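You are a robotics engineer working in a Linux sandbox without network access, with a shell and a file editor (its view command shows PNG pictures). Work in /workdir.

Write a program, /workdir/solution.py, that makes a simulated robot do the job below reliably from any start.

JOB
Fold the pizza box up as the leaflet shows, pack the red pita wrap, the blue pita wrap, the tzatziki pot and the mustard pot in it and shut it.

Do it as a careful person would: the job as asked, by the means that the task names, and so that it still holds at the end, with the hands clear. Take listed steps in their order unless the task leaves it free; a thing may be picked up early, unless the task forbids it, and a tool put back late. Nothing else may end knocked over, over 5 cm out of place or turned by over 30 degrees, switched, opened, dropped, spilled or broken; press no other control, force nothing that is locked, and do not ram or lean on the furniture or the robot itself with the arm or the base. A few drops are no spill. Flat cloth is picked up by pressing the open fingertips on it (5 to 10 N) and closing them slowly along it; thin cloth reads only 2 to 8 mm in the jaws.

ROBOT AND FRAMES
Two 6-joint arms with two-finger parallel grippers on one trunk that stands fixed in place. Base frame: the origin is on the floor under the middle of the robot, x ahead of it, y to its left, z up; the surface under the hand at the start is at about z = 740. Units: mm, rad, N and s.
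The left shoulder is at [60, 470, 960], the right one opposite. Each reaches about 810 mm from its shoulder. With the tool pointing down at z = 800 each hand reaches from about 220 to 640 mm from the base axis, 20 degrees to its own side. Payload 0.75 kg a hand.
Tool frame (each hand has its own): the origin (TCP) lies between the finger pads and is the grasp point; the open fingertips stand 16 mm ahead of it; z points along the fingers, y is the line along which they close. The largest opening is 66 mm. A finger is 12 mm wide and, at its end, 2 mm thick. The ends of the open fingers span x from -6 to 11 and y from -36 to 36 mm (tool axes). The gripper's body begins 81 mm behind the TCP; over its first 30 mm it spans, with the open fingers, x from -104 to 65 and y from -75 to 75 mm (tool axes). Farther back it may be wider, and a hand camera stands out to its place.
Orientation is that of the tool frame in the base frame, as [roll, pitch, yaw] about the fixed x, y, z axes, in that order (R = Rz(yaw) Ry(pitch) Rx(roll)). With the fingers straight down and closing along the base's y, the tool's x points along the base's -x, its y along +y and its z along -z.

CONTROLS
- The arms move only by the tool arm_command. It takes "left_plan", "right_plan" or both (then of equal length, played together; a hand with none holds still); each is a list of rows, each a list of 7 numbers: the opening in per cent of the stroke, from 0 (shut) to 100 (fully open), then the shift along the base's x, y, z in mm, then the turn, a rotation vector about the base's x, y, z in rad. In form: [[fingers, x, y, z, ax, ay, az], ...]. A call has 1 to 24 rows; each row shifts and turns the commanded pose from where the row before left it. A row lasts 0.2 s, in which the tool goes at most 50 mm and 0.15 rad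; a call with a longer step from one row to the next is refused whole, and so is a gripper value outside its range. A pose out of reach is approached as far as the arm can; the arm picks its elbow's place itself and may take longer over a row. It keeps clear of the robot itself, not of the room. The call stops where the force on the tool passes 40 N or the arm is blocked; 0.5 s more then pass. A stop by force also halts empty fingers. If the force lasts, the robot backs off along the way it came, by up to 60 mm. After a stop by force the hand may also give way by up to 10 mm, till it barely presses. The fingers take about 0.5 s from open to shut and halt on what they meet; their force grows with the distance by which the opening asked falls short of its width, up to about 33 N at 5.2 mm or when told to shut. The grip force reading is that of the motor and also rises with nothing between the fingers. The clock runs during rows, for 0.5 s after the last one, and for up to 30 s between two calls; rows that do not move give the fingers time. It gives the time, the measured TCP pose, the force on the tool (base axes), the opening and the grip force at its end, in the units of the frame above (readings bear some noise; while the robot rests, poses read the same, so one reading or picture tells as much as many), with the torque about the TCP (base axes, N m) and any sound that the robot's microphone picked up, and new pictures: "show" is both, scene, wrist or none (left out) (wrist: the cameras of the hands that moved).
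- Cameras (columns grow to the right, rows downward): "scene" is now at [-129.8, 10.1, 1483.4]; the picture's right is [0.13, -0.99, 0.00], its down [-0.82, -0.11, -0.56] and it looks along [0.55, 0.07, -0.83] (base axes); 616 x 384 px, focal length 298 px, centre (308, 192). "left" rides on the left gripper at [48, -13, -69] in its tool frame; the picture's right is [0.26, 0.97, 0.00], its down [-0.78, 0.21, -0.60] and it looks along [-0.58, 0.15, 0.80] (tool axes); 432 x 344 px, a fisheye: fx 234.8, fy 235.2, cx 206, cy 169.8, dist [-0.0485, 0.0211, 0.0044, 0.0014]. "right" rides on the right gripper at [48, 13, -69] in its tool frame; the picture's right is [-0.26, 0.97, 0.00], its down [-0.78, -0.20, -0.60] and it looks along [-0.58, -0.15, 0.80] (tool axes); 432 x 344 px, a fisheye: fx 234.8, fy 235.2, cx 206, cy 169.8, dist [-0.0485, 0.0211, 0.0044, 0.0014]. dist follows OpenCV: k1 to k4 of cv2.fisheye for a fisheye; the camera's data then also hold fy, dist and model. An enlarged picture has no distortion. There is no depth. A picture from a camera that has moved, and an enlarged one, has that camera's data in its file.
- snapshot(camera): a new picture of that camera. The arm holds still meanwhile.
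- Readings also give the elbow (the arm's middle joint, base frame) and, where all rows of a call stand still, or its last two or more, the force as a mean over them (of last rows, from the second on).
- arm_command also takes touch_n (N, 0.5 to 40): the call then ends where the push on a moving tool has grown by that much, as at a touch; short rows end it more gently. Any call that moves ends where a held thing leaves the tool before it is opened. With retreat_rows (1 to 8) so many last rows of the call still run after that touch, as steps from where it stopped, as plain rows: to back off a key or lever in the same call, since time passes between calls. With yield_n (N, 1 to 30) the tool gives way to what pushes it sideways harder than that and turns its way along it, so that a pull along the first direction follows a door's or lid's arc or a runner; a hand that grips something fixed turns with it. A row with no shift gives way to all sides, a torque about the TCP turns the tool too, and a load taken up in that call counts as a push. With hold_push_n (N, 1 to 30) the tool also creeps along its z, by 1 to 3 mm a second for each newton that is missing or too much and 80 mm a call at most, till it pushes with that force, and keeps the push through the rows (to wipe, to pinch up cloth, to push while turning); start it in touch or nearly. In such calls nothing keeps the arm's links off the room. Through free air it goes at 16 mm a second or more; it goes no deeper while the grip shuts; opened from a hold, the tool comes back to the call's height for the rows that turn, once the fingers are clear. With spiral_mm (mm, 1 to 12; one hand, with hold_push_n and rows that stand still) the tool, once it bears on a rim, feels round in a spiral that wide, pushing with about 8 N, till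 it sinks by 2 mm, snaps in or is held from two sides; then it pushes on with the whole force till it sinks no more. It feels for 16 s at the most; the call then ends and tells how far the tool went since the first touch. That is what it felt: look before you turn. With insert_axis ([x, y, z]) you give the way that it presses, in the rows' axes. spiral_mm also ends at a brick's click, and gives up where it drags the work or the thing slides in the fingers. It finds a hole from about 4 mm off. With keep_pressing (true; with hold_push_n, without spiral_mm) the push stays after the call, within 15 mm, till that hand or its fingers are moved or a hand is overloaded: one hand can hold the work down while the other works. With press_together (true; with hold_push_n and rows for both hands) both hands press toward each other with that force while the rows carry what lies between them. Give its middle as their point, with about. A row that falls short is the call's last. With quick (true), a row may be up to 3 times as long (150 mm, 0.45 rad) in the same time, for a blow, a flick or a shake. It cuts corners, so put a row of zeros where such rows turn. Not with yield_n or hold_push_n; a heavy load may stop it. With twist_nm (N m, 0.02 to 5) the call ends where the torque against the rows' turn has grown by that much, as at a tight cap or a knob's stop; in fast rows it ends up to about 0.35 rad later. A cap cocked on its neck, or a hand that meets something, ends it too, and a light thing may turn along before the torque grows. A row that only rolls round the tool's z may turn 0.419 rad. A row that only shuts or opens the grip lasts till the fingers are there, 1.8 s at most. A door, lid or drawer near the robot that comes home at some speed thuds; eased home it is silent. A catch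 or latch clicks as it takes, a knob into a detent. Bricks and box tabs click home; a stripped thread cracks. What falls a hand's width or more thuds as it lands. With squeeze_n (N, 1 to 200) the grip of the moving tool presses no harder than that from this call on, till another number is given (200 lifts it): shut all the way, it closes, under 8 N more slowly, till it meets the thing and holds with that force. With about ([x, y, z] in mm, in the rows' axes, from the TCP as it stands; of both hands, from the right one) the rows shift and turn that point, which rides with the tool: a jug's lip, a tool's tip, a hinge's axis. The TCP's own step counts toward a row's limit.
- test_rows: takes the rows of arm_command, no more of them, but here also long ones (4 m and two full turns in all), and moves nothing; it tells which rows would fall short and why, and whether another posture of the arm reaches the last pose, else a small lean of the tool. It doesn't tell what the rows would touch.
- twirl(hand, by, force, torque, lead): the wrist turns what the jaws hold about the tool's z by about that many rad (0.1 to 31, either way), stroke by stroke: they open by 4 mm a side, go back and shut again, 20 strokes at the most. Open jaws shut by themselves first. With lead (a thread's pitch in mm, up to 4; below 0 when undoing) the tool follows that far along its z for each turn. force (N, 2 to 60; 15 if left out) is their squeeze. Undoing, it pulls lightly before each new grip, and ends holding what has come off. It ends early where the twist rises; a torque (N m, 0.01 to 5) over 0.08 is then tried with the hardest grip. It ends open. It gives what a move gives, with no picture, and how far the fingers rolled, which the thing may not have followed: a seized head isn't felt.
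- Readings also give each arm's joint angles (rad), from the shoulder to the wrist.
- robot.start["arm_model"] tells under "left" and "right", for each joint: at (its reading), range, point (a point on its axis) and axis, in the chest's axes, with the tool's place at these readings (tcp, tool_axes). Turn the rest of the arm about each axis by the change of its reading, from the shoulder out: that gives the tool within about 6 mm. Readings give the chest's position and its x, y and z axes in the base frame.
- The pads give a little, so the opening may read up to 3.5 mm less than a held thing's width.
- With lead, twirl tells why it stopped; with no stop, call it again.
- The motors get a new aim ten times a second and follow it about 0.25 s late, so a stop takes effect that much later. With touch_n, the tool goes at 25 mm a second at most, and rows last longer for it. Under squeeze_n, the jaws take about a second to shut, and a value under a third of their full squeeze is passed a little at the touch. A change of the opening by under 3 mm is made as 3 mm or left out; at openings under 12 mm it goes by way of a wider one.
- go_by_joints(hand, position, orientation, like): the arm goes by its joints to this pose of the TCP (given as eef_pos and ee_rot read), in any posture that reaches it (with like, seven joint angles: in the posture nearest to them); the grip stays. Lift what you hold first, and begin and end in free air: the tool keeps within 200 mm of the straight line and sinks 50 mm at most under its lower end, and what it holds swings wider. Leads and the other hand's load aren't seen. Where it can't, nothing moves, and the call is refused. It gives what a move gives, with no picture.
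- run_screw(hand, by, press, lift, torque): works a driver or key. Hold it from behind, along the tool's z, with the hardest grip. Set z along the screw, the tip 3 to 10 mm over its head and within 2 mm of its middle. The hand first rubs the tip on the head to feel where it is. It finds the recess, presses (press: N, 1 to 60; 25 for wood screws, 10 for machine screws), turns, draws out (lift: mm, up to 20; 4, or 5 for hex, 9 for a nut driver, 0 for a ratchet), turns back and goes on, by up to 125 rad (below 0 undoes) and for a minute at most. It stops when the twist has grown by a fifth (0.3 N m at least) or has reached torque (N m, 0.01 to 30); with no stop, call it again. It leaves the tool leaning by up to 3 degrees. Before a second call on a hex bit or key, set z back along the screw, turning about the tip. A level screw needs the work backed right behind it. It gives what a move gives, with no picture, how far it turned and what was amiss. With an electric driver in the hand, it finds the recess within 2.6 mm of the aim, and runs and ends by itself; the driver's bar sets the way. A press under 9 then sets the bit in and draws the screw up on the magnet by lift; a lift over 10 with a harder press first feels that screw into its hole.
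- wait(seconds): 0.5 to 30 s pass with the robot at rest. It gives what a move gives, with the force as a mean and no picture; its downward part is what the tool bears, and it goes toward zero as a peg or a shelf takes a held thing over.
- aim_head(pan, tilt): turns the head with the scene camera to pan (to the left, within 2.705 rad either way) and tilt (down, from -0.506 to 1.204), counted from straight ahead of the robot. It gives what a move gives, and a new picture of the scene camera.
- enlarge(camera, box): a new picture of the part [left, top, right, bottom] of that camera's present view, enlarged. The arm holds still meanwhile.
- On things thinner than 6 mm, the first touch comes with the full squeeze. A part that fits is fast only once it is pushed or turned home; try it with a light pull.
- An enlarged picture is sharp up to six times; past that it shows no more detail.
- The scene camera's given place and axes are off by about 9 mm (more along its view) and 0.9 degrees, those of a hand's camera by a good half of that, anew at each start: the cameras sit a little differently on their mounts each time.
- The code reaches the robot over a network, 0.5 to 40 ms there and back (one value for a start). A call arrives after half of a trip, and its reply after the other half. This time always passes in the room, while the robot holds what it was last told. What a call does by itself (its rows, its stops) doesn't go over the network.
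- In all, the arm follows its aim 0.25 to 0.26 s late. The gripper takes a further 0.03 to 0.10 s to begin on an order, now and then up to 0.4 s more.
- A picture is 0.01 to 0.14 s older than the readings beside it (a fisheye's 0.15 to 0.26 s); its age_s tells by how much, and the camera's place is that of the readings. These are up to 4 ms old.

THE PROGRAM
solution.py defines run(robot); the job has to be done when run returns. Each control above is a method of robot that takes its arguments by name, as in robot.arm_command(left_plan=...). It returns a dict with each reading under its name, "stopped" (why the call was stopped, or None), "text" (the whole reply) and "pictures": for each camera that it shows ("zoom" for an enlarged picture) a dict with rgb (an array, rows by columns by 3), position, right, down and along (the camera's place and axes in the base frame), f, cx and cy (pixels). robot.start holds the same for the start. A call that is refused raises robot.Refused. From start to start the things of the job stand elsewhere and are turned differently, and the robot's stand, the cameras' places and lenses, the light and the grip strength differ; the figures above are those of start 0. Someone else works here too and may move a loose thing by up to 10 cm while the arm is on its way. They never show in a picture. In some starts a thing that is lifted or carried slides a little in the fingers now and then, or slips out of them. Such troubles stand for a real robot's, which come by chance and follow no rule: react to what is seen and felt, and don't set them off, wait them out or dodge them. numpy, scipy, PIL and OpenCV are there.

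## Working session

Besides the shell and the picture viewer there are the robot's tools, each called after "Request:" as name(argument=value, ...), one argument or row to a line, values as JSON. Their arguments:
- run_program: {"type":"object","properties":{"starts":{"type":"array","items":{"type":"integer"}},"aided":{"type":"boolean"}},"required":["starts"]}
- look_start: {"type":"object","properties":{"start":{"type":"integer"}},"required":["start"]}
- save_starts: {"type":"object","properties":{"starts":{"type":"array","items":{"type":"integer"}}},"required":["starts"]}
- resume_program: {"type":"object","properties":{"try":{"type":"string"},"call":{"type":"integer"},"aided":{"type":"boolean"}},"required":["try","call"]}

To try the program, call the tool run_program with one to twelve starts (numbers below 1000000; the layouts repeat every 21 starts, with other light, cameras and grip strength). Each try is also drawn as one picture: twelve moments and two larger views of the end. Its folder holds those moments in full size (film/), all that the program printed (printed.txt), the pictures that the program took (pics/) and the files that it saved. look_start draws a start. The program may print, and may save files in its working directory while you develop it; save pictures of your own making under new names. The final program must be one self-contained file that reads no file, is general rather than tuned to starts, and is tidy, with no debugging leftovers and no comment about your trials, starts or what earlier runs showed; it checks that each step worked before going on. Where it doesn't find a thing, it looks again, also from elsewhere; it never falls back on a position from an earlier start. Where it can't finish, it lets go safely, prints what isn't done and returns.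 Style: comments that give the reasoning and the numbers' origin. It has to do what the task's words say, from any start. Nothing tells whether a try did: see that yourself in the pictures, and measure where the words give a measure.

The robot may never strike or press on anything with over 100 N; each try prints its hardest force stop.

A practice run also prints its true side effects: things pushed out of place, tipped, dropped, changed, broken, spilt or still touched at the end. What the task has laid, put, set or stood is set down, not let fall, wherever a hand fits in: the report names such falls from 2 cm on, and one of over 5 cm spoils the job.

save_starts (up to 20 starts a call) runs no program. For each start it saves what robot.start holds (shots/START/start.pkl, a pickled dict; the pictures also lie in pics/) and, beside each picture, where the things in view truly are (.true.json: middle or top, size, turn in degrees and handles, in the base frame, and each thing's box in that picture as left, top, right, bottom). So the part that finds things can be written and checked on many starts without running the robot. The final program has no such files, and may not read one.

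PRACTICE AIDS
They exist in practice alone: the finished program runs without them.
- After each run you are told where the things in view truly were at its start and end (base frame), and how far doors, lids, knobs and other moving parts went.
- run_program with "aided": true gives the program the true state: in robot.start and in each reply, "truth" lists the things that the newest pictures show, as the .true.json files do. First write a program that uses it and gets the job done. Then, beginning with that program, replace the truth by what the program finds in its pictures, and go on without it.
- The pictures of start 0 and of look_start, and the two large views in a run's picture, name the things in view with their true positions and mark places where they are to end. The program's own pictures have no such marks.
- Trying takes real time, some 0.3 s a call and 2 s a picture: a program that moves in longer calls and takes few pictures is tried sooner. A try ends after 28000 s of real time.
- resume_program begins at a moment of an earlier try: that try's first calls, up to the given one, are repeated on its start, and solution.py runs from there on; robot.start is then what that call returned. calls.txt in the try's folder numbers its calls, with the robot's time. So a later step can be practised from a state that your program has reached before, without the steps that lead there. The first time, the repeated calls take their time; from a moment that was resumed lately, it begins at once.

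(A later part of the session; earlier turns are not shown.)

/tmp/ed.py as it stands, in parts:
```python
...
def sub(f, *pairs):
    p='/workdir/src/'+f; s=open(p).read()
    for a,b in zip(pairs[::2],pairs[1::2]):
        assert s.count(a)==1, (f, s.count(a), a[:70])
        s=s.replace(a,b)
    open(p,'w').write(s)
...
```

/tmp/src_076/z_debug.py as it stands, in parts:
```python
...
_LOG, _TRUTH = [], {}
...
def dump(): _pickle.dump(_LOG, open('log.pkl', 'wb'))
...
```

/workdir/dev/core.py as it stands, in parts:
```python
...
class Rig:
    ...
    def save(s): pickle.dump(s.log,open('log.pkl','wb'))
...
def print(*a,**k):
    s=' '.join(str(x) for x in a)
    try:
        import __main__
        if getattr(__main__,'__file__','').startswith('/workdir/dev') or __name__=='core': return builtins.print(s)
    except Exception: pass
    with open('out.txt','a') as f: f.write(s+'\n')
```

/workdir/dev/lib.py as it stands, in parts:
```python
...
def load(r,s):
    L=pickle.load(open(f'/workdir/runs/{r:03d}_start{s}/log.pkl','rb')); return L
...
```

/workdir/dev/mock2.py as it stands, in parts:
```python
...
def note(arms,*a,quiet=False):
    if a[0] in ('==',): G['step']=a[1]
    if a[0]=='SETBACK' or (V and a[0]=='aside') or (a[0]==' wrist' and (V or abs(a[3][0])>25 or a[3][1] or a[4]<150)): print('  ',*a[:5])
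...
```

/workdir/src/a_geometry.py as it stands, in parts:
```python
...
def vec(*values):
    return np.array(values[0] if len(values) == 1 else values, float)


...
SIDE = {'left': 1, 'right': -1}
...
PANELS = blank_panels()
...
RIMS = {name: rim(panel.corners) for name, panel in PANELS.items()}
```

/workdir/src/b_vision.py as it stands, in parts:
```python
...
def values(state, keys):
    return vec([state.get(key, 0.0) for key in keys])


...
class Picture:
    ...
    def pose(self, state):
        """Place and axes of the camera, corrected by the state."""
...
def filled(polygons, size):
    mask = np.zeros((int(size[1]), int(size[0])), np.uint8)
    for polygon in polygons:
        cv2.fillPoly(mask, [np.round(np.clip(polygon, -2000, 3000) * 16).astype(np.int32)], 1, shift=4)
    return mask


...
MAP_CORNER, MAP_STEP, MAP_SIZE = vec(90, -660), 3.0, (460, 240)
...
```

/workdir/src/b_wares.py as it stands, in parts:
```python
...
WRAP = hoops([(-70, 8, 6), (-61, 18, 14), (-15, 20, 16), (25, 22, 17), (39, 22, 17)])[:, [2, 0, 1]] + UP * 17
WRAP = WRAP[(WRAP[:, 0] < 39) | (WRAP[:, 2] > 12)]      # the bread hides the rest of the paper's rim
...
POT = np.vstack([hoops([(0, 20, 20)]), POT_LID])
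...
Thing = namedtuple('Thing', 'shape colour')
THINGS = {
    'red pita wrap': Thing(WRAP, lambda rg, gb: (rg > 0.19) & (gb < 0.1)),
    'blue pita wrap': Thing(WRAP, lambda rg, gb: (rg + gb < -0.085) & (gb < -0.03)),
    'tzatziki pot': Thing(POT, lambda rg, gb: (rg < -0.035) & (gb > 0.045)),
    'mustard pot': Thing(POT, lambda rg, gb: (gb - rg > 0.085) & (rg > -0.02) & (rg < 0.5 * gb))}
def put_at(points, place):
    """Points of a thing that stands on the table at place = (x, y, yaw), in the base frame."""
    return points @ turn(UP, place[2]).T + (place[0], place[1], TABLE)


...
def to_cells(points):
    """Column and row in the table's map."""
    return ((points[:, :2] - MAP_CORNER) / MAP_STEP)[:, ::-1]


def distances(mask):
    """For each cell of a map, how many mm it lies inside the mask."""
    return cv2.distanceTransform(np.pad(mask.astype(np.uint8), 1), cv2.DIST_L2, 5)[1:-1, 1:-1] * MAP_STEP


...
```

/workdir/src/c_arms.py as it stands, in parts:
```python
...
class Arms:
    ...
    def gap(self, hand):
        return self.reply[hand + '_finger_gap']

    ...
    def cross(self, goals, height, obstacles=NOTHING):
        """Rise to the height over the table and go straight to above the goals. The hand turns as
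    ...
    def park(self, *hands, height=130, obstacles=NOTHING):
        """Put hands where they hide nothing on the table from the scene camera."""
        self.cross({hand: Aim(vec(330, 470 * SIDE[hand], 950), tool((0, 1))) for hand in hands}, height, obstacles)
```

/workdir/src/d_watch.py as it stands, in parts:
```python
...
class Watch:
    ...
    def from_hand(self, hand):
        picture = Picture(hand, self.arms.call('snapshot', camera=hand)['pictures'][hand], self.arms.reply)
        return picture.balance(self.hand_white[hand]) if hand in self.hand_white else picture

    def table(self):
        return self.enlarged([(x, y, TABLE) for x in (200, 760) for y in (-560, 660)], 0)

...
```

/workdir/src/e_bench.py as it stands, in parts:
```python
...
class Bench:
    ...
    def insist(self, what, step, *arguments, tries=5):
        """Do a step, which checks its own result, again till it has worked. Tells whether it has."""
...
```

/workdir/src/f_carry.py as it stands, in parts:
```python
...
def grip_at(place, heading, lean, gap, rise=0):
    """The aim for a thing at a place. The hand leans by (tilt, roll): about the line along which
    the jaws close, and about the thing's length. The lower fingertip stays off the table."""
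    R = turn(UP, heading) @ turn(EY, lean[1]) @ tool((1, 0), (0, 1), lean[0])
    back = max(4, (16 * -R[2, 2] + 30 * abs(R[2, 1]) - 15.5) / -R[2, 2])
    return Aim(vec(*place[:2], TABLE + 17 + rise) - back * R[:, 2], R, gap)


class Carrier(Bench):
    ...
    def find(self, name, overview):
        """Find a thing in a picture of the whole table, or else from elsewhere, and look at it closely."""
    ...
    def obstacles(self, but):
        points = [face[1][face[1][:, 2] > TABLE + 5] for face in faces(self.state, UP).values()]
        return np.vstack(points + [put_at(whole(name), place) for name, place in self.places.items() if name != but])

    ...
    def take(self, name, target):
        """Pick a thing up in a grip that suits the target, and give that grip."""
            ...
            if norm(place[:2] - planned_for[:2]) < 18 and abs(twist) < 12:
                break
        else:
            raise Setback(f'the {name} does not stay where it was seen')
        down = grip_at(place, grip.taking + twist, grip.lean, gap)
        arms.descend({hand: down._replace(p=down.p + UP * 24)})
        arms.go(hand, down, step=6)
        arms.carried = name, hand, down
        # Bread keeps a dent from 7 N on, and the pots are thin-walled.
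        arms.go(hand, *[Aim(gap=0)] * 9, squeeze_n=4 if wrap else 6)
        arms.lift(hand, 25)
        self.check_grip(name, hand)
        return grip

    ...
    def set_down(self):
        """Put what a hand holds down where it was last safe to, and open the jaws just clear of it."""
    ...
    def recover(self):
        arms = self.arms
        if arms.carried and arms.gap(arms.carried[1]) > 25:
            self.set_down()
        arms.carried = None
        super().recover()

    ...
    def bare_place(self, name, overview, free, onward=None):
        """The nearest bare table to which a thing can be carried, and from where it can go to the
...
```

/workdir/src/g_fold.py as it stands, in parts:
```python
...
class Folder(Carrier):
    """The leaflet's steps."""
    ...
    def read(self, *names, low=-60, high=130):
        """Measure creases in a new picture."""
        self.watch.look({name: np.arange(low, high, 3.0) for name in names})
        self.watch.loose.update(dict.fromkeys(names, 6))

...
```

```bash
cd /workdir; tail -62 runs/088_start114/calls.txt | awk '{printf "%s %s %s | ", $1,$2,$4} END{print ""}'; ls runs/088_start114/pics | grep png | tail -22 | tr '\n' ' '; echo; ls runs/088_start106/pics | grep png | tail -64 | tr '\n' ' '; cat dev/see.py
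```

```text
636 1157.5 arm_command | 637 1157.5 snapshot | 638 1159.0 arm_command | 639 1160.1 arm_command | 640 1160.1 snapshot | 641 1161.5 arm_command | 642 1162.8 arm_command | 643 1164.1 arm_command | 644 1168.0 arm_command | 645 1169.4 arm_command | 646 1174.7 arm_command | 647 1175.4 arm_command | 648 1175.4 enlarge | 649 1176.2 arm_command | 650 1177.5 arm_command | 651 1178.9 arm_command | 652 1180.4 arm_command | 653 1182.9 arm_command | 654 1186.2 arm_command | 655 1186.2 enlarge | 656 1186.3 enlarge | 657 1186.4 enlarge | 658 1186.6 enlarge | 659 1186.7 enlarge | 660 1186.7 enlarge | 661 1189.5 arm_command | 662 1190.7 arm_command | 663 1190.7 snapshot | 664 1192.0 arm_command | 665 1193.4 arm_command | 666 1194.7 arm_command | 667 1198.8 arm_command | 668 1200.8 arm_command | 669 1202.1 arm_command | 670 1205.0 arm_command | 671 1207.7 arm_command | 672 1207.7 enlarge | 673 1207.8 enlarge | 674 1207.9 enlarge | 675 1210.7 arm_command | 676 1211.8 arm_command | 677 1211.8 snapshot | 678 1213.2 arm_command | 679 1214.5 arm_command | 680 1215.8 arm_command | 681 1220.1 arm_command | 682 1221.4 arm_command | 683 1226.9 arm_command | 684 1227.8 arm_command | 685 1227.8 enlarge | 686 1227.9 enlarge | 687 1228.1 enlarge | 688 1233.5 arm_command | 689 1234.9 arm_command | 690 1236.4 arm_command | 691 1237.8 arm_command | 692 1239.3 arm_command | 693 1240.4 arm_command | 694 1243.0 arm_command | 695 1245.1 arm_command | 696 1247.6 arm_command | 697 1248.5 arm_command | 
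681_zoom.png 689_zoom.png 690_zoom.png 691_zoom.png 692_zoom.png 695_left.png 698_left.png 706_zoom.png 713_zoom.png 714_zoom.png 715_zoom.png 716_zoom.png 717_zoom.png 718_zoom.png 721_right.png 730_zoom.png 731_zoom.png 732_zoom.png 735_right.png 744_zoom.png 745_zoom.png 746_zoom.png 
630_zoom.png 631_zoom.png 639_zoom.png 664_zoom.png 665_zoom.png 676_zoom.png 677_zoom.png 687_zoom.png 706_zoom.png 717_zoom.png 729_zoom.png 730_zoom.png 731_zoom.png 732_zoom.png 735_left.png 743_zoom.png 744_zoom.png 745_zoom.png 748_left.png 755_zoom.png 756_zoom.png 757_zoom.png 769_zoom.png 770_zoom.png 771_zoom.png 773_zoom.png 778_zoom.png 783_zoom.png 784_zoom.png 785_zoom.png 786_zoom.png 787_zoom.png 788_zoom.png 789_zoom.png 790_zoom.png 791_zoom.png 792_zoom.png 793_zoom.png 796_left.png 800_left.png 804_left.png 808_left.png 813_left.png 822_zoom.png 823_zoom.png 824_zoom.png 826_zoom.png 831_zoom.png 835_zoom.png 836_zoom.png 837_zoom.png 838_zoom.png 839_zoom.png 840_zoom.png 841_zoom.png 842_zoom.png 843_zoom.png 844_zoom.png 845_zoom.png 848_left.png 852_left.png 856_left.png 860_left.png 865_left.png """see.py run start call... : zoom pictures of these calls with the outline of the state that followed"""
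exec(open('/workdir/dev/lib.py').read())
r,s=map(int,sys.argv[1:3]); L=pickle.load(open(f'/workdir/runs/{r:03d}_start{s}/log.pkl','rb')); ims=[]
for a in sys.argv[3:]:
    n=int(a.rstrip('r')); e=L[n-1]; k,d=next(iter(e['r']['pictures'].items())); st=L[min(n,len(L)-1)]['state']
    P=Picture('scene' if k in('zoom','scene') else k,d,next(x['r'] for x in L[n-1::-1] if x and 'left_eef_pos' in x['r']))
    ims.append(d['rgb'] if a.endswith('r') else overlay(P,st))
montage(ims,2 if len(ims)>1 else 1)
```

```bash
cd /workdir; cat > dev/pics.py <<'EOF'
"""pics.py run start cols name... : montage of a run's saved pictures"""
import sys, glob
from PIL import Image, ImageDraw
r, s, cols = map(int, sys.argv[1:4]); W, H = 420, 280
names = sys.argv[4:]; out = Image.new('RGB', (W*cols, H*-(-len(names)//cols)))
for i, n in enumerate(names):
    f = glob.glob(f'/workdir/runs/{r:03d}_start{s}/pics/{n}_*.png')[0]
    im = Image.open(f).convert('RGB'); im.thumbnail((W, H)); ImageDraw.Draw(im).text((4, 4), n, fill='yellow')
    out.paste(im, (W*(i % cols), H*(i//cols)))
out.save('/workdir/v/a.png')
EOF
python3 dev/pics.py 88 114 3 717 718 721 730 732 735 744 745 746; cp v/a.png v/b.png; python3 dev/pics.py 88 106 3 735 743 744 748 755 757 769 778 784 813 823 836
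```

```text
(no output)
```

View /workdir/v/b.png

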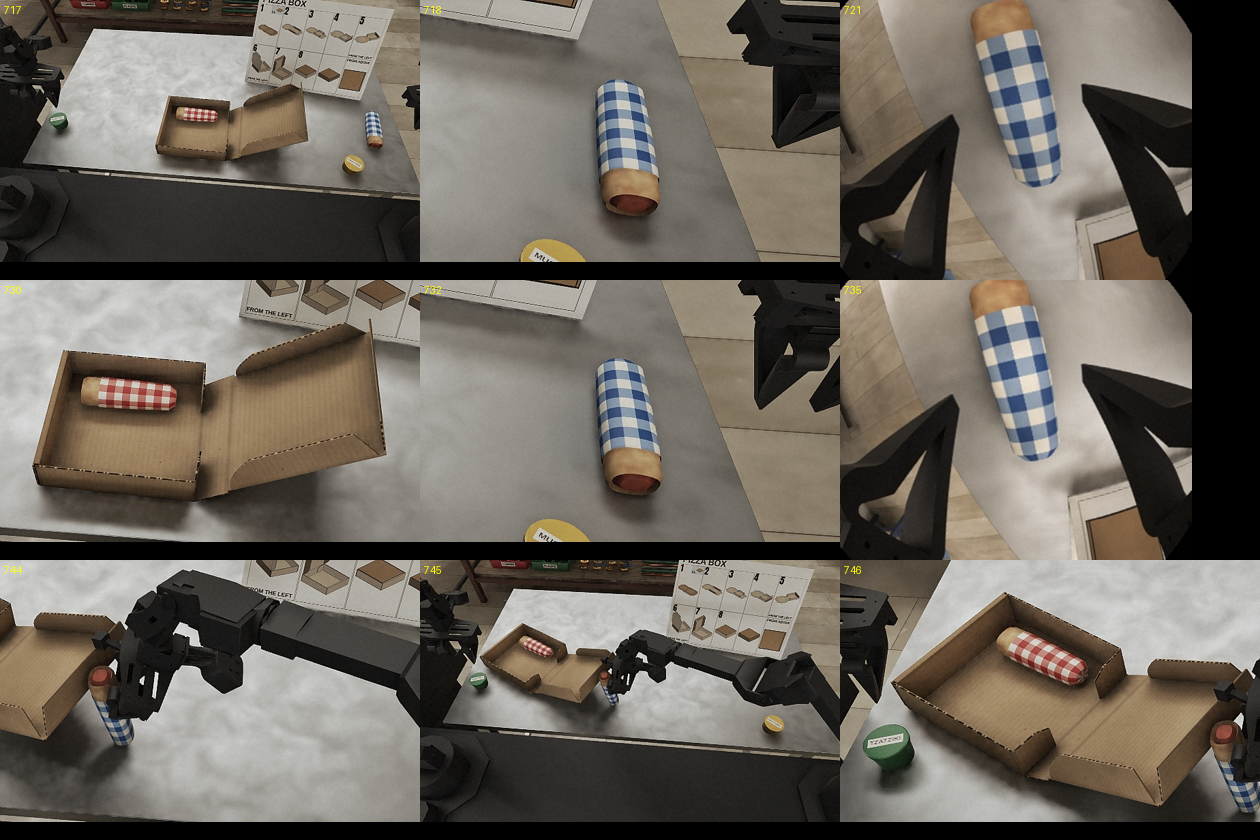

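View /workdir/v/a.png

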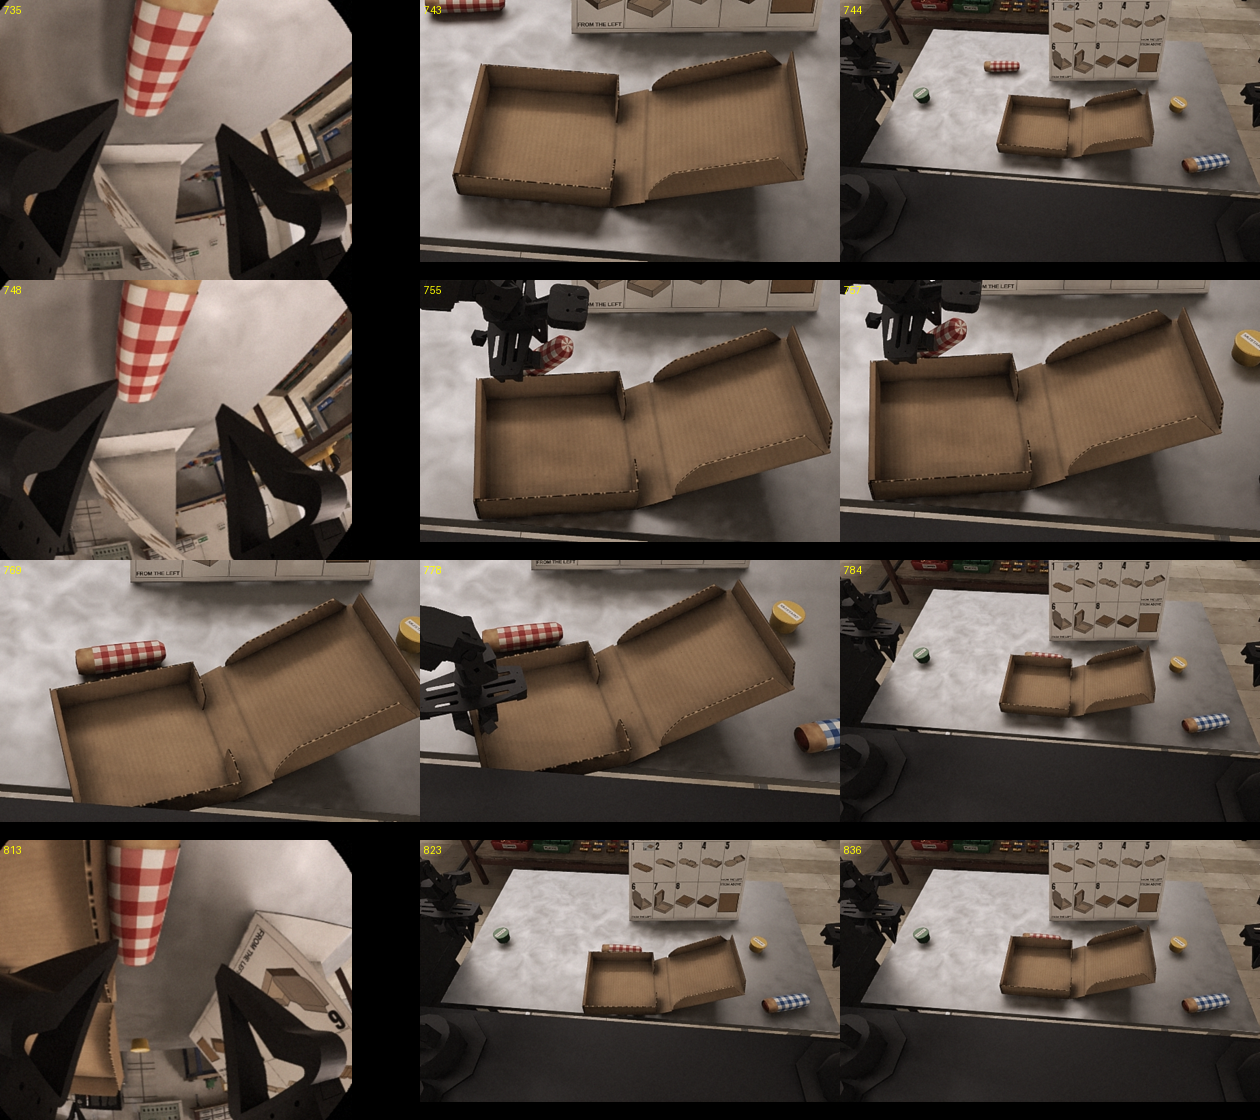

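```bash
cd /workdir; cat src/b_wares.py; sed -n 1,75p src/b_vision.py; python3 - <<'EOF'
import json,glob
f=sorted(glob.glob('/workdir/shots/1/**/*scene.true.json',recursive=True))[0]
for x in json.load(open(f)):
    if 'wrap' in x['name'] or 'pot' in x['name']: print(x)
EOF
```

```text
# ------------------------------------------------------------------------------ wraps and pots

def hoops(sizes):
    """Points round a thing: for each (height, half width, half height), an ellipse about z."""
    a = np.linspace(0, 2 * np.pi, 24, endpoint=False)
    return np.vstack([np.c_[u * np.cos(a), v * np.sin(a), h + 0 * a] for h, u, v in sizes])


# The coloured part of each kind of thing, about the middle of its underside. A wrap is
# 136 x 44 x 34 and lies along x, where 28 mm of bread stick out of its paper; a pot tapers
# from its lid, 55 across and 32 high.
WRAP = hoops([(-70, 8, 6), (-61, 18, 14), (-15, 20, 16), (25, 22, 17), (39, 22, 17)])[:, [2, 0, 1]] + UP * 17
WRAP = WRAP[(WRAP[:, 0] < 39) | (WRAP[:, 2] > 12)]      # the bread hides the rest of the paper's rim
POT_LID = hoops([(28, 27.5, 27.5), (32, 27.5, 27.5)])
POT = np.vstack([hoops([(0, 20, 20)]), POT_LID])
BREAD = vec([(x, y, 25) for x in (48, 56) for y in (-6, 6)])

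# Each thing's shape, and a test of its colour on how much red outweighs green and green blue.
Thing = namedtuple('Thing', 'shape colour')
THINGS = {
    'red pita wrap': Thing(WRAP, lambda rg, gb: (rg > 0.19) & (gb < 0.1)),
    'blue pita wrap': Thing(WRAP, lambda rg, gb: (rg + gb < -0.085) & (gb < -0.03)),
    'tzatziki pot': Thing(POT, lambda rg, gb: (rg < -0.035) & (gb > 0.045)),
    'mustard pot': Thing(POT, lambda rg, gb: (gb - rg > 0.085) & (rg > -0.02) & (rg < 0.5 * gb))}


def put_at(points, place):
    """Points of a thing that stands on the table at place = (x, y, yaw), in the base frame."""
    return points @ turn(UP, place[2]).T + (place[0], place[1], TABLE)


def hues(picture):
    r, g, b = np.moveaxis(picture.rgb, 2, 0) + 0.02
    return (r - g) / (r + g), (g - b) / (g + b)


def spot_thing(picture, state, name):
    """Rough (x, y) of the largest patch of a thing's colour on the table, or None."""
    coloured = THINGS[name].colour(*hues(picture)) & (picture.rgb.max(2) > 0.12)
    patch = table_map(picture, coloured.astype(np.float32), state, 24) > 0.5
    x, y = (MAP_CORNER + MAP_STEP * np.dstack(np.indices(patch.shape))).transpose(2, 0, 1)
    patch &= (x > 170) & (x < 790) & (y > -620) & (y < 690)     # as far as the hands reach
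    # The closing joins the squares of a wrap's paper.
    count, labels = cv2.connectedComponents(cv2.morphologyEx(patch.astype(np.uint8), cv2.MORPH_CLOSE, np.ones((5, 5))))
    areas = np.bincount(labels[patch], minlength=count + 1) * MAP_STEP ** 2
    if areas.max() < 400:
        return None
    largest = labels == areas.argmax()
    return vec(x[largest].mean(), y[largest].mean())


def fit_thing(picture, state, name, near, yaws):
    """Place of a thing that stands about at near, turned about as one of yaws: where its shape
    covers most of its colour and least else. Also gives the share of it that has that colour."""
    wrap, pose = THINGS[name].shape is WRAP, picture.pose(state)
    # So close to it, paler shades of its colour may count too.
    rg, gb = 1.4 * vec(hues(picture))
    coloured = cv2.blur(np.float32(THINGS[name].colour(rg, gb) & (picture.rgb.max(2) > 0.1)), (3, 3))

    def covered(points, place):
        hull = cv2.convexHull(np.float32(picture.project(put_at(points, place), pose)))
        return coloured[filled([hull[:, 0]], picture.size) > 0]

    def cost(place):
        # A pot's side may lie in deep shade, so its lid counts once more.
        return sum((0.35 - covered(part, place)).sum() for part in ([WRAP] if wrap else [POT, POT_LID]))

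    def improved(place):
        for reach in (15, 4):
            options = {'initial_simplex': place + reach * np.eye(4, 3), 'xatol': 0.3, 'fatol': 9}
            place = minimize(cost, place, method='Nelder-Mead', options=options).x
        return place

    def merit(place):
        # Of the two ways round that a wrap may lie, the right one has brown bread at its end.
        bread = np.clip(sample(gb, picture.project(put_at(BREAD, place), pose)), 0, 0.2).mean()
        return -cost(place) * (1 + bread)

    best = max((improved(vec(*near, yaw)) for yaw in (yaws if wrap else [0])), key=merit)
    inside = covered(THINGS[name].shape, best)
    return best, inside.sum() / max(len(inside), 1)


def to_cells(points):
    """Column and row in the table's map."""
    return ((points[:, :2] - MAP_CORNER) / MAP_STEP)[:, ::-1]


def distances(mask):
    """For each cell of a map, how many mm it lies inside the mask."""
    return cv2.distanceTransform(np.pad(mask.astype(np.uint8), 1), cv2.DIST_L2, 5)[1:-1, 1:-1] * MAP_STEP


def least(table, name, place):
    """The least value of a map under a thing."""
    return sample(table, to_cells(put_at(whole(name), place))).min()


def table_top(picture, state):
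    """Map of the table, which stands square to the robot: the bounds of what is neither coloured nor dark."""
    bare = (np.abs(sum(hues(picture))) < 0.06) & (picture.rgb.mean(2) > 0.3)
    bare = cv2.morphologyEx(table_map(picture, bare.astype(np.uint8), state), cv2.MORPH_OPEN, np.ones((15, 15)))
    return cv2.rectangle(bare, cv2.boundingRect(bare), 1, cv2.FILLED)


# ------------------------------------------------------------------------------ seeing
#
# All that is estimated lives in one dictionary, the state: the box's x, y and yaw, the angle
# of each crease, the error of each camera's mount and the offset of each joint's reading.

MOUNT = {camera: [(camera, 'mount', i) for i in range(6)] for camera in ('scene', *SIDE)}
OFFSET = {hand: [(hand, 'joint', i) for i in range(6)] for hand in SIDE}
CARD_COLOUR = vec(0.77, 0.64, 0.49)     # of the card, with the white table as 1


def values(state, keys):
    return vec([state.get(key, 0.0) for key in keys])


def sample(image, uv):
    return map_coordinates(image, [uv[..., 1], uv[..., 0]], order=1, mode='nearest')


class Picture:
    """A picture with its camera's model."""

    def __init__(self, camera, data, reply=None):
        self.camera, self.data = camera, data
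        self.position = vec(data['position'])
        self.axes = vec(data['right'], data['down'], data['along']).T
        self.size = vec(data['rgb'].shape[1::-1])
        if camera in SIDE:
            p, R = read_pose(reply, camera)
            self.joints = inverse(camera, p, R)
            self.position, self.axes = R.T @ (self.position - p), R.T @ self.axes

    def pose(self, state):
        """Place and axes of the camera, corrected by the state."""
        p, R = self.position, self.axes
        if self.camera in SIDE:
            tcp, hand = forward(self.camera, self.joints + values(state, OFFSET[self.camera]))
            p, R = tcp + hand @ p, hand @ R
        error = values(state, MOUNT[self.camera])
        return p + R @ error[:3], R @ rot(error[3:])

    def project(self, points, pose):
        c, d = self.data, (points - pose[0]) @ pose[1]
        if c.get('model') == 'fisheye':
            r = np.hypot(d[..., 0], d[..., 1]) + 1e-9
            angle = np.minimum(np.arctan2(r, d[..., 2]), 1.7)
            scale = angle * np.polyval([*c['dist'][::-1], 1], angle ** 2) / r
        else:
            scale = 1 / d[..., 2]
        return d[..., :2] * scale[..., None] * (c['f'], c.get('fy', c['f'])) + (c['cx'], c['cy'])

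    def shows(self, uv, margin=4):
        return ((uv > margin) & (uv < self.size - 1 - margin)).all(-1)

    def colours_at(self, points, state):
        uv = self.project(points, self.pose(state))
        u, v = uv[self.shows(uv)].astype(int).T
        return self.data['rgb'][v, u].astype(float)

    def balance(self, white):
        """Work out what the fits go by, given this camera's colour of the table."""
        self.rgb = cv2.GaussianBlur(self.data['rgb'] / white, (0, 0), 0.7).astype(np.float32)
        r, g, b = np.moveaxis(self.rgb, 2, 0)
        self.light = light = self.rgb.mean(2)
        # Red less blue blurs linearly, so it places edges. Its share of the light tells card from
        # table; in the shade both are browner, from the light that the card throws back.
        self.brown = (r - b) / (CARD_COLOUR[0] - CARD_COLOUR[2])
        share = (r - b) / (r + b + 0.03)
        self.card = np.clip(0.5 + (share - np.interp(light, (0.15, 0.4), (0.225, 0.145))) / 0.07, 0, 1)
        # Nothing can be said of what lies behind the robot. It is as black as a deep shadow,
        # but reaches into the picture from outside.
        black = (light < 0.13) | ((light < 0.27) & (share < 0.15))
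        black = cv2.morphologyEx(black.astype(np.uint8), cv2.MORPH_OPEN, np.ones((4, 4)))
        _, parts = cv2.connectedComponents(np.pad(cv2.dilate(black, np.ones((7, 7))), 1, constant_values=1))Traceback (most recent call last):
  File "<stdin>", line 4, in <module>
TypeError: string indices must be integers, not 'str'
```

```bash
cd /workdir; cat > /tmp/e.py <<'EOF'
exec(open('/workdir/dev/ed.py').read())
sub('f_carry.py', "squeeze_n=4 if wrap else 6)", "squeeze_n=THINGS[name].squeeze)",
    "        # Bread keeps a dent from 7 N on, and the pots are thin-walled.\n", "")
sub('b_wares.py', "# Each thing's shape, and a test of its colour on how much red outweighs green and green blue.\nThing = namedtuple('Thing', 'shape colour')",
 "# Each thing's shape, the squeeze that it bears (bread keeps a dent from 7 N on, and the pots are\n# thin-walled), and a test of its colour on how much red outweighs green and green blue.\nThing = namedtuple('Thing', 'shape squeeze colour')",
 "'red pita wrap': Thing(WRAP, ", "'red pita wrap': Thing(WRAP, 4, ", "'blue pita wrap': Thing(WRAP, ", "'blue pita wrap': Thing(WRAP, 4, ",
 "'tzatziki pot': Thing(POT, ", "'tzatziki pot': Thing(POT, 6, ", "'mustard pot': Thing(POT, ", "'mustard pot': Thing(POT, 6, ")
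EOF
python3 /tmp/e.py
cat > dev/x_slip.py <<'EOF'

def inhand(job, name, hand, tag):
    arms = job.arms; job.watch.from_hand(hand); t = _TRUTH.get(name)
    p, R = arms.pose(hand)
    s = f"in={(vec(t['centre']) - p) @ R} tilt={t['tilt']} z={t['centre'][2]:.0f}" if t and t['i'] == len(_LOG) else 'unseen'
    note(arms, '  held', tag, f"g={arms.gap(hand)} F={arms.reply[hand + '_grip_force']}", s)
def run(robot):
    job = Folder(robot); arms = job.arms
    job.insist('look the blank over', job.look_around)
    overview = job.watch.table()
    for name in THINGS: job.find(name, overview)
    check = job.check_grip
    def logged(name, hand): inhand(job, name, hand, ''); check(name, hand)
    job.check_grip = logged
    for k, squeeze in enumerate(SQ):
        for name in list(THINGS)[:2]:
            THINGS[name] = THINGS[name]._replace(squeeze=squeeze)
            note(arms, '== carry', name, squeeze)
            try:
                overview = job.watch.table(); job.find(name, overview)
                free = distances(1 - filled([to_cells(put_at(RIMS[n][0], values(job.state, ('x', 'y', 'yaw')))) for n in PANELS], MAP_SIZE))
                target = job.bare_place(name, overview, free) if k == 0 else job.places[name] * (0, 0, 1) + (*HOME[name][:2], 0)
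                HOME.setdefault(name, target)
                grip = job.take(name, target); hand = grip.hand
                mid = grip_at(vec(400, 250 * SIDE[hand], 0), grip.putting, grip.lean, 0)
                arms.cross({hand: mid}, 85, job.obstacles(name)); logged(name, hand)
                down = grip_at(target, grip.putting, grip.lean, 0)
                arms.cross({hand: down}, 85, job.obstacles(name)); logged(name, hand)
                arms.carried = name, hand, down; job.set_down(); job.places[name] = target
                arms.park(hand, height=85, obstacles=job.obstacles(None))
            except Setback as e:
                note(arms, 'SETBACK', str(e)[:90])
                for _ in range(3):
                    with suppress(Setback): job.recover(); break
    dump()
HOME = {}
EOF
bash dev/mk.sh "$(cat dev/x_slip.py)" "SQ = (4, 4, 4, 6, 6, 6, 4, 6)"
```

```text
(no output)
```

Request:
run_program(
  starts=[106,114,105,108],
  aided=true,
)

```text
start 106: the program ran to its end; ended at 392 s after 285 calls; force stops 0; side effects: none; picture: runs/089_start106/film.png
truly, at the start (base frame, mm): pizza box middle [468.0, 98.0, 741.0], turned 149.0 degrees; red pita wrap middle [672.0, 244.0, 757.0], turned 9.0 degrees; pizza box inside top [467.0, 96.0, 743.0], turned 149.0 degrees; blue pita wrap middle [317.0, -441.0, 757.0], turned 15.0 degrees; tzatziki pot middle [515.0, 508.0, 756.0], turned 150.0 degrees; mustard pot middle [538.0, -319.0, 756.0], turned -138.0 degrees; pizza box lid middle [334.0, -122.0, 741.0], turned to 0.0 degrees (shut 90.0, open 0.0); pizza box back wall middle [400.0, -14.0, 741.0], turned to -0.0 degrees (shut 90.0, open 0.0); pizza box right side middle [360.0, 163.0, 741.0], turned to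 0.0 degrees (shut 90.0, open 0.0); pizza box right lid wing middle [233.0, -65.0, 741.0], turned to 0.0 degrees (shut 90.0, open 0.0); pizza box right front ear middle [428.0, 276.0, 741.0], turned to -0.0 degrees (shut 90.0, open 0.0); pizza box right back ear middle [292.0, 51.0, 741.0], turned to 0.0 degrees (shut 90.0, open 0.0); pizza box left lid wing middle [432.0, -185.0, 741.0], turned to 0.0 degrees (shut 90.0, open 0.0); pizza box left back ear middle [508.0, -79.0, 741.0], turned to 0.0 degrees (shut 90.0, open 0.0); pizza box lid flap middle [271.0, -226.0, 741.0], turned to 0.0 degrees (shut 90.0, open 0.0); pizza box front wall middle [536.0, 210.0, 741.0], turned to -0.0 degrees (shut 90.0, open 0.0)
truly, at the end (base frame, mm): pizza box middle [468.0, 98.0, 741.0], turned 149.0 degrees; red pita wrap middle [720.0, 174.0, 757.0], turned 9.0 degrees; pizza box inside top [467.0, 96.0, 743.0], turned 149.0 degrees; blue pita wrap middle [321.0, -441.0, 757.0], turned 131.0 degrees; tzatziki pot middle [515.0, 508.0, 756.0], turned 150.0 degrees; mustard pot middle [538.0, -319.0, 756.0], turned -138.0 degrees; light bulb middle [200.0, 670.0, 1060.0], turned 90.0 degrees; pizza box right front ear middle [428.0, 276.0, 741.0], turned to -0.0 degrees (shut 90.0, open 0.0); pizza box lid flap middle [271.0, -226.0, 741.0], turned to 0.0 degrees (shut 90.0, open 0.0); pizza box left lid wing middle [432.0, -185.0, 741.0], turned to 0.0 degrees (shut 90.0, open 0.0); pizza box right side middle [360.0, 163.0, 741.0], turned to 0.0 degrees (shut 90.0, open 0.0); pizza box inner wall middle [564.0, 257.0, 741.0], turned to 0.0 degrees (shut 90.0, open 0.0); pizza box wall top middle [550.0, 234.0, 741.0], turned to 0.0 degrees (shut 90.0, open 0.0); pizza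 box front wall middle [536.0, 210.0, 741.0], turned to -0.0 degrees (shut 90.0, open 0.0); pizza box lid middle [334.0, -122.0, 741.0], turned to 0.0 degrees (shut 90.0, open 0.0); battery charger middle [370.0, 880.0, 839.0], turned -180.0 degrees
truly, parts that move: pizza box lid turns from 90 (shut) to 0 (open) degrees: 0 at the start, 0 to 0 on the way, 0 at the end; pizza box back wall turns from 90 (shut) to 0 (open) degrees: -0 at the start, -0 to -0 on the way, -0 at the end; pizza box right side turns from 90 (shut) to 0 (open) degrees: 0 at the start, 0 to 0 on the way, 0 at the end; pizza box right lid wing turns from 90 (shut) to 0 (open) degrees: 0 at the start, 0 to 0 on the way, 0 at the end; pizza box right front ear turns from 90 (shut) to 0 (open) degrees: -0 at the start, -0 to -0 on the way, -0 at the end; pizza box right back ear turns from 90 (shut) to 0 (open) degrees: 0 at the start, 0 to 0 on the way, 0 at the end; pizza box left lid wing turns from 90 (shut) to 0 (open) degrees: 0 at the start, 0 to 0 on the way, 0 at the end; pizza box left back ear turns from 90 (shut) to 0 (open) degrees: 0 at the start, 0 to 0 on the way, 0 at the end

start 114: the program ran to its end; ended at 533 s after 377 calls; force stops 0; side effects: none; picture: runs/089_start114/film.png
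truly, at the start (base frame, mm): pizza box middle [440.0, 49.0, 741.0], turned -178.0 degrees; red pita wrap middle [567.0, 480.0, 757.0], turned 115.0 degrees; pizza box inside top [440.0, 47.0, 743.0], turned -178.0 degrees; blue pita wrap middle [454.0, -490.0, 757.0], turned 80.0 degrees; tzatziki pot middle [402.0, 416.0, 756.0], turned -63.0 degrees; mustard pot middle [281.0, -305.0, 756.0], turned -124.0 degrees; pizza box right front ear middle [309.0, 176.0, 741.0], turned to -0.0 degrees (shut 90.0, open 0.0); pizza box right side middle [314.0, 44.0, 741.0], turned to 0.0 degrees (shut 90.0, open 0.0); pizza box front wall middle [435.0, 180.0, 741.0], turned to -0.0 degrees (shut 90.0, open 0.0); pizza box wall top middle [434.0, 208.0, 741.0], turned to 0.0 degrees (shut 90.0, open 0.0); pizza box inner wall middle [432.0, 235.0, 741.0], turned to 0.0 degrees (shut 90.0, open 0.0); pizza box right back ear middle [320.0, -87.0, 741.0], turned to 0.0 degrees (shut 90.0, open 0.0); pizza box right lid wing middle [335.0, -216.0, 741.0], turned to 0.0 degrees (shut 90.0, open 0.0); pizza box back wall middle [446.0, -82.0, 741.0], turned to -0.0 degrees (shut 90.0, open 0.0); pizza box left front ear middle [561.0, 187.0, 741.0], turned to -0.0 degrees (shut 90.0, open 0.0); pizza box lid middle [451.0, -208.0, 741.0], turned to 0.0 degrees (shut 90.0, open 0.0)
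truly, at the end (base frame, mm): pizza box middle [440.0, 49.0, 741.0], turned -178.0 degrees; red pita wrap middle [558.0, 495.0, 757.0], turned 90.0 degrees; pizza box inside top [440.0, 47.0, 743.0], turned -178.0 degrees; blue pita wrap middle [472.0, -499.0, 757.0], turned 84.0 degrees; tzatziki pot middle [402.0, 416.0, 756.0], turned -63.0 degrees; mustard pot middle [281.0, -305.0, 756.0], turned -124.0 degrees; light bulb middle [200.0, 670.0, 1060.0], turned 90.0 degrees; pizza box lid flap middle [456.0, -329.0, 741.0], turned to 0.0 degrees (shut 90.0, open 0.0); light bulb middle [120.0, 670.0, 1060.0], turned 90.0 degrees; pizza box right lid wing middle [335.0, -216.0, 741.0], turned to 0.0 degrees (shut 90.0, open 0.0); pizza box inner wall middle [432.0, 235.0, 741.0], turned to 0.0 degrees (shut 90.0, open 0.0); pizza box wall top middle [434.0, 208.0, 741.0], turned to 0.0 degrees (shut 90.0, open 0.0); pizza box lid middle [451.0, -208.0, 741.0], turned to 0.0 degrees (shut 90.0, open 0.0); pizza box right front ear middle [309.0, 176.0, 741.0], turned to -0.0 degrees (shut 90.0, open 0.0); pizza box front wall middle [435.0, 180.0, 741.0], turned to -0.0 degrees (shut 90.0, open 0.0); pizza box left lid wing middle [568.0, -206.0, 741.0], turned to 0.0 degrees (shut 90.0, open 0.0)
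truly, parts that move: pizza box right front ear turns from 90 (shut) to 0 (open) degrees: -0 at the start, -0 to -0 on the way, -0 at the end; pizza box right side turns from 90 (shut) to 0 (open) degrees: 0 at the start, 0 to 0 on the way, 0 at the end; pizza box front wall turns from 90 (shut) to 0 (open) degrees: -0 at the start, -0 to -0 on the way, -0 at the end; pizza box wall top turns from 90 (shut) to 0 (open) degrees: 0 at the start, 0 to 0 on the way, 0 at the end; pizza box inner wall turns from 90 (shut) to 0 (open) degrees: 0 at the start, 0 to 0 on the way, 0 at the end; pizza box right back ear turns from 90 (shut) to 0 (open) degrees: 0 at the start, 0 to 0 on the way, 0 at the end; pizza box right lid wing turns from 90 (shut) to 0 (open) degrees: 0 at the start, 0 to 0 on the way, 0 at the end; pizza box back wall turns from 90 (shut) to 0 (open) degrees: -0 at the start, -0 to -0 on the way, -0 at the end

start 105: the program ran to its end; ended at 527 s after 385 calls; force stops 0; side effects: none; picture: runs/089_start105/film.png
truly, at the start (base frame, mm): pizza box middle [401.0, 92.0, 741.0], turned 143.0 degrees; red pita wrap middle [251.0, 479.0, 757.0], turned -18.0 degrees; pizza box inside top [400.0, 91.0, 743.0], turned 143.0 degrees; blue pita wrap middle [415.0, -390.0, 757.0], turned 120.0 degrees; tzatziki pot middle [436.0, 506.0, 756.0], turned -3.0 degrees; mustard pot middle [263.0, -275.0, 756.0], turned -131.0 degrees; pizza box right front ear middle [381.0, 274.0, 741.0], turned to 0.0 degrees (shut 90.0, open 0.0); pizza box inner wall middle [514.0, 241.0, 741.0], turned to 0.0 degrees (shut 90.0, open 0.0); pizza box wall top middle [498.0, 219.0, 741.0], turned to 0.0 degrees (shut 90.0, open 0.0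); pizza box left back ear middle [423.0, -88.0, 741.0], turned to 0.0 degrees (shut 90.0, open 0.0); pizza box back wall middle [322.0, -12.0, 741.0], turned to -0.0 degrees (shut 90.0, open 0.0); pizza box left lid wing middle [337.0, -186.0, 741.0], turned to 0.0 degrees (shut 90.0, open 0.0); pizza box front wall middle [481.0, 197.0, 741.0], turned to -0.0 degrees (shut 90.0, open 0.0); pizza box lid middle [246.0, -113.0, 741.0], turned to -0.0 degrees (shut 90.0, open 0.0); pizza box right side middle [301.0, 169.0, 741.0], turned to 0.0 degrees (shut 90.0, open 0.0); pizza box left side middle [502.0, 16.0, 741.0], turned to 0.0 degrees (shut 90.0, open 0.0)
truly, at the end (base frame, mm): pizza box middle [401.0, 92.0, 741.0], turned 143.0 degrees; red pita wrap middle [279.0, 490.0, 757.0], turned 180.0 degrees; pizza box inside top [400.0, 91.0, 743.0], turned 143.0 degrees; blue pita wrap middle [405.0, -393.0, 757.0], turned 87.0 degrees; tzatziki pot middle [436.0, 506.0, 756.0], turned -3.0 degrees; mustard pot middle [263.0, -275.0, 756.0], turned -131.0 degrees; pizza box right front ear middle [381.0, 274.0, 741.0], turned to 0.0 degrees (shut 90.0, open 0.0); light bulb middle [150.0, 720.0, 1060.0], turned 90.0 degrees; pizza box left lid wing middle [337.0, -186.0, 741.0], turned to 0.0 degrees (shut 90.0, open 0.0); pizza box lid flap middle [173.0, -210.0, 741.0], turned to 0.0 degrees (shut 90.0, open 0.0); pizza box inner wall middle [514.0, 241.0, 741.0], turned to 0.0 degrees (shut 90.0, open 0.0); pizza box right side middle [301.0, 169.0, 741.0], turned to 0.0 degrees (shut 90.0, open 0.0); pizza box wall top middle [498.0, 219.0, 741.0], turned to 0.0 degrees (shut 90.0, open 0.0); pizza box front wall middle [481.0, 197.0, 741.0], turned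 to -0.0 degrees (shut 90.0, open 0.0); pizza box lid middle [246.0, -113.0, 741.0], turned to -0.0 degrees (shut 90.0, open 0.0); pizza box left back ear middle [423.0, -88.0, 741.0], turned to 0.0 degrees (shut 90.0, open 0.0)
truly, parts that move: pizza box right front ear turns from 90 (shut) to 0 (open) degrees: 0 at the start, 0 to 0 on the way, 0 at the end; pizza box inner wall turns from 90 (shut) to 0 (open) degrees: 0 at the start, 0 to 0 on the way, 0 at the end; pizza box wall top turns from 90 (shut) to 0 (open) degrees: 0 at the start, 0 to 0 on the way, 0 at the end; pizza box left back ear turns from 90 (shut) to 0 (open) degrees: 0 at the start, 0 to 0 on the way, 0 at the end; pizza box back wall turns from 90 (shut) to 0 (open) degrees: -0 at the start, -0 to -0 on the way, -0 at the end; pizza box left lid wing turns from 90 (shut) to 0 (open) degrees: 0 at the start, 0 to 0 on the way, 0 at the end; pizza box front wall turns from 90 (shut) to 0 (open) degrees: -0 at the start, -0 to -0 on the way, -0 at the end; pizza box lid turns from 90 (shut) to 0 (open) degrees: -0 at the start, -0 to -0 on the way, -0 at the end

start 108: the program ran to its end; ended at 522 s after 385 calls; force stops 0; side effects: none; picture: runs/089_start108/film.png
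truly, at the start (base frame, mm): pizza box middle [416.0, 186.0, 741.0], turned -169.0 degrees; red pita wrap middle [646.0, 366.0, 757.0], turned 71.0 degrees; pizza box inside top [417.0, 185.0, 743.0], turned -169.0 degrees; blue pita wrap middle [510.0, -303.0, 757.0], turned -10.0 degrees; tzatziki pot middle [302.0, 506.0, 756.0], turned -15.0 degrees; mustard pot middle [314.0, -262.0, 756.0], turned -121.0 degrees; pizza box right side middle [293.0, 161.0, 741.0], turned to 0.0 degrees (shut 90.0, open 0.0); pizza box front wall middle [391.0, 315.0, 741.0], turned to -0.0 degrees (shut 90.0, open 0.0); pizza box right front ear middle [267.0, 291.0, 741.0], turned to -0.0 degrees (shut 90.0, open 0.0); pizza box wall top middle [385.0, 342.0, 741.0], turned to 0.0 degrees (shut 90.0, open 0.0); pizza box inner wall middle [380.0, 369.0, 741.0], turned to 0.0 degrees (shut 90.0, open 0.0); pizza box right back ear middle [318.0, 33.0, 741.0], turned to 0.0 degrees (shut 90.0, open 0.0); pizza box left side middle [540.0, 211.0, 741.0], turned to 0.0 degrees (shut 90.0, open 0.0); pizza box right lid wing middle [353.0, -92.0, 741.0], turned to 0.0 degrees (shut 90.0, open 0.0); pizza box left front ear middle [514.0, 341.0, 741.0], turned to -0.0 degrees (shut 90.0, open 0.0); pizza box back wall middle [442.0, 57.0, 741.0], turned to -0.0 degrees (shut 90.0, open 0.0)
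truly, at the end (base frame, mm): pizza box middle [416.0, 186.0, 741.0], turned -169.0 degrees; red pita wrap middle [570.0, 402.0, 757.0], turned 34.0 degrees; pizza box inside top [417.0, 185.0, 743.0], turned -169.0 degrees; blue pita wrap middle [512.0, -307.0, 757.0], turned 87.0 degrees; tzatziki pot middle [302.0, 506.0, 756.0], turned -15.0 degrees; mustard pot middle [314.0, -262.0, 756.0], turned -121.0 degrees; pizza box inner wall middle [380.0, 369.0, 741.0], turned to 0.0 degrees (shut 90.0, open 0.0); pizza box wall top middle [385.0, 342.0, 741.0], turned to 0.0 degrees (shut 90.0, open 0.0); pizza box front wall middle [391.0, 315.0, 741.0], turned to -0.0 degrees (shut 90.0, open 0.0); pizza box right front ear middle [267.0, 291.0, 741.0], turned to -0.0 degrees (shut 90.0, open 0.0); pizza box left front ear middle [514.0, 341.0, 741.0], turned to -0.0 degrees (shut 90.0, open 0.0); pizza box right side middle [293.0, 161.0, 741.0], turned to 0.0 degrees (shut 90.0, open 0.0); pizza box lid flap middle [491.0, -185.0, 741.0], turned to 0.0 degrees (shut 90.0, open 0.0); pizza box left side middle [540.0, 211.0, 741.0], turned to 0.0 degrees (shut 90.0, open 0.0); pizza box right lid wing middle [353.0, -92.0, 741.0], turned to 0.0 degrees (shut 90.0, open 0.0)
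truly, parts that move: pizza box right side turns from 90 (shut) to 0 (open) degrees: 0 at the start, 0 to 0 on the way, 0 at the end; pizza box front wall turns from 90 (shut) to 0 (open) degrees: -0 at the start, -0 to -0 on the way, -0 at the end; pizza box right front ear turns from 90 (shut) to 0 (open) degrees: -0 at the start, -0 to -0 on the way, -0 at the end; pizza box wall top turns from 90 (shut) to 0 (open) degrees: 0 at the start, 0 to 0 on the way, 0 at the end; pizza box inner wall turns from 90 (shut) to 0 (open) degrees: 0 at the start, 0 to 0 on the way, 0 at the end; pizza box right back ear turns from 90 (shut) to 0 (open) degrees: 0 at the start, 0 to 0 on the way, 0 at the end; pizza box left side turns from 90 (shut) to 0 (open) degrees: 0 at the start, 0 to 0 on the way, 0 at the end; pizza box right lid wing turns from 90 (shut) to 0 (open) degrees: 0 at the start, 0 to 0 on the way, 0 at the end
```

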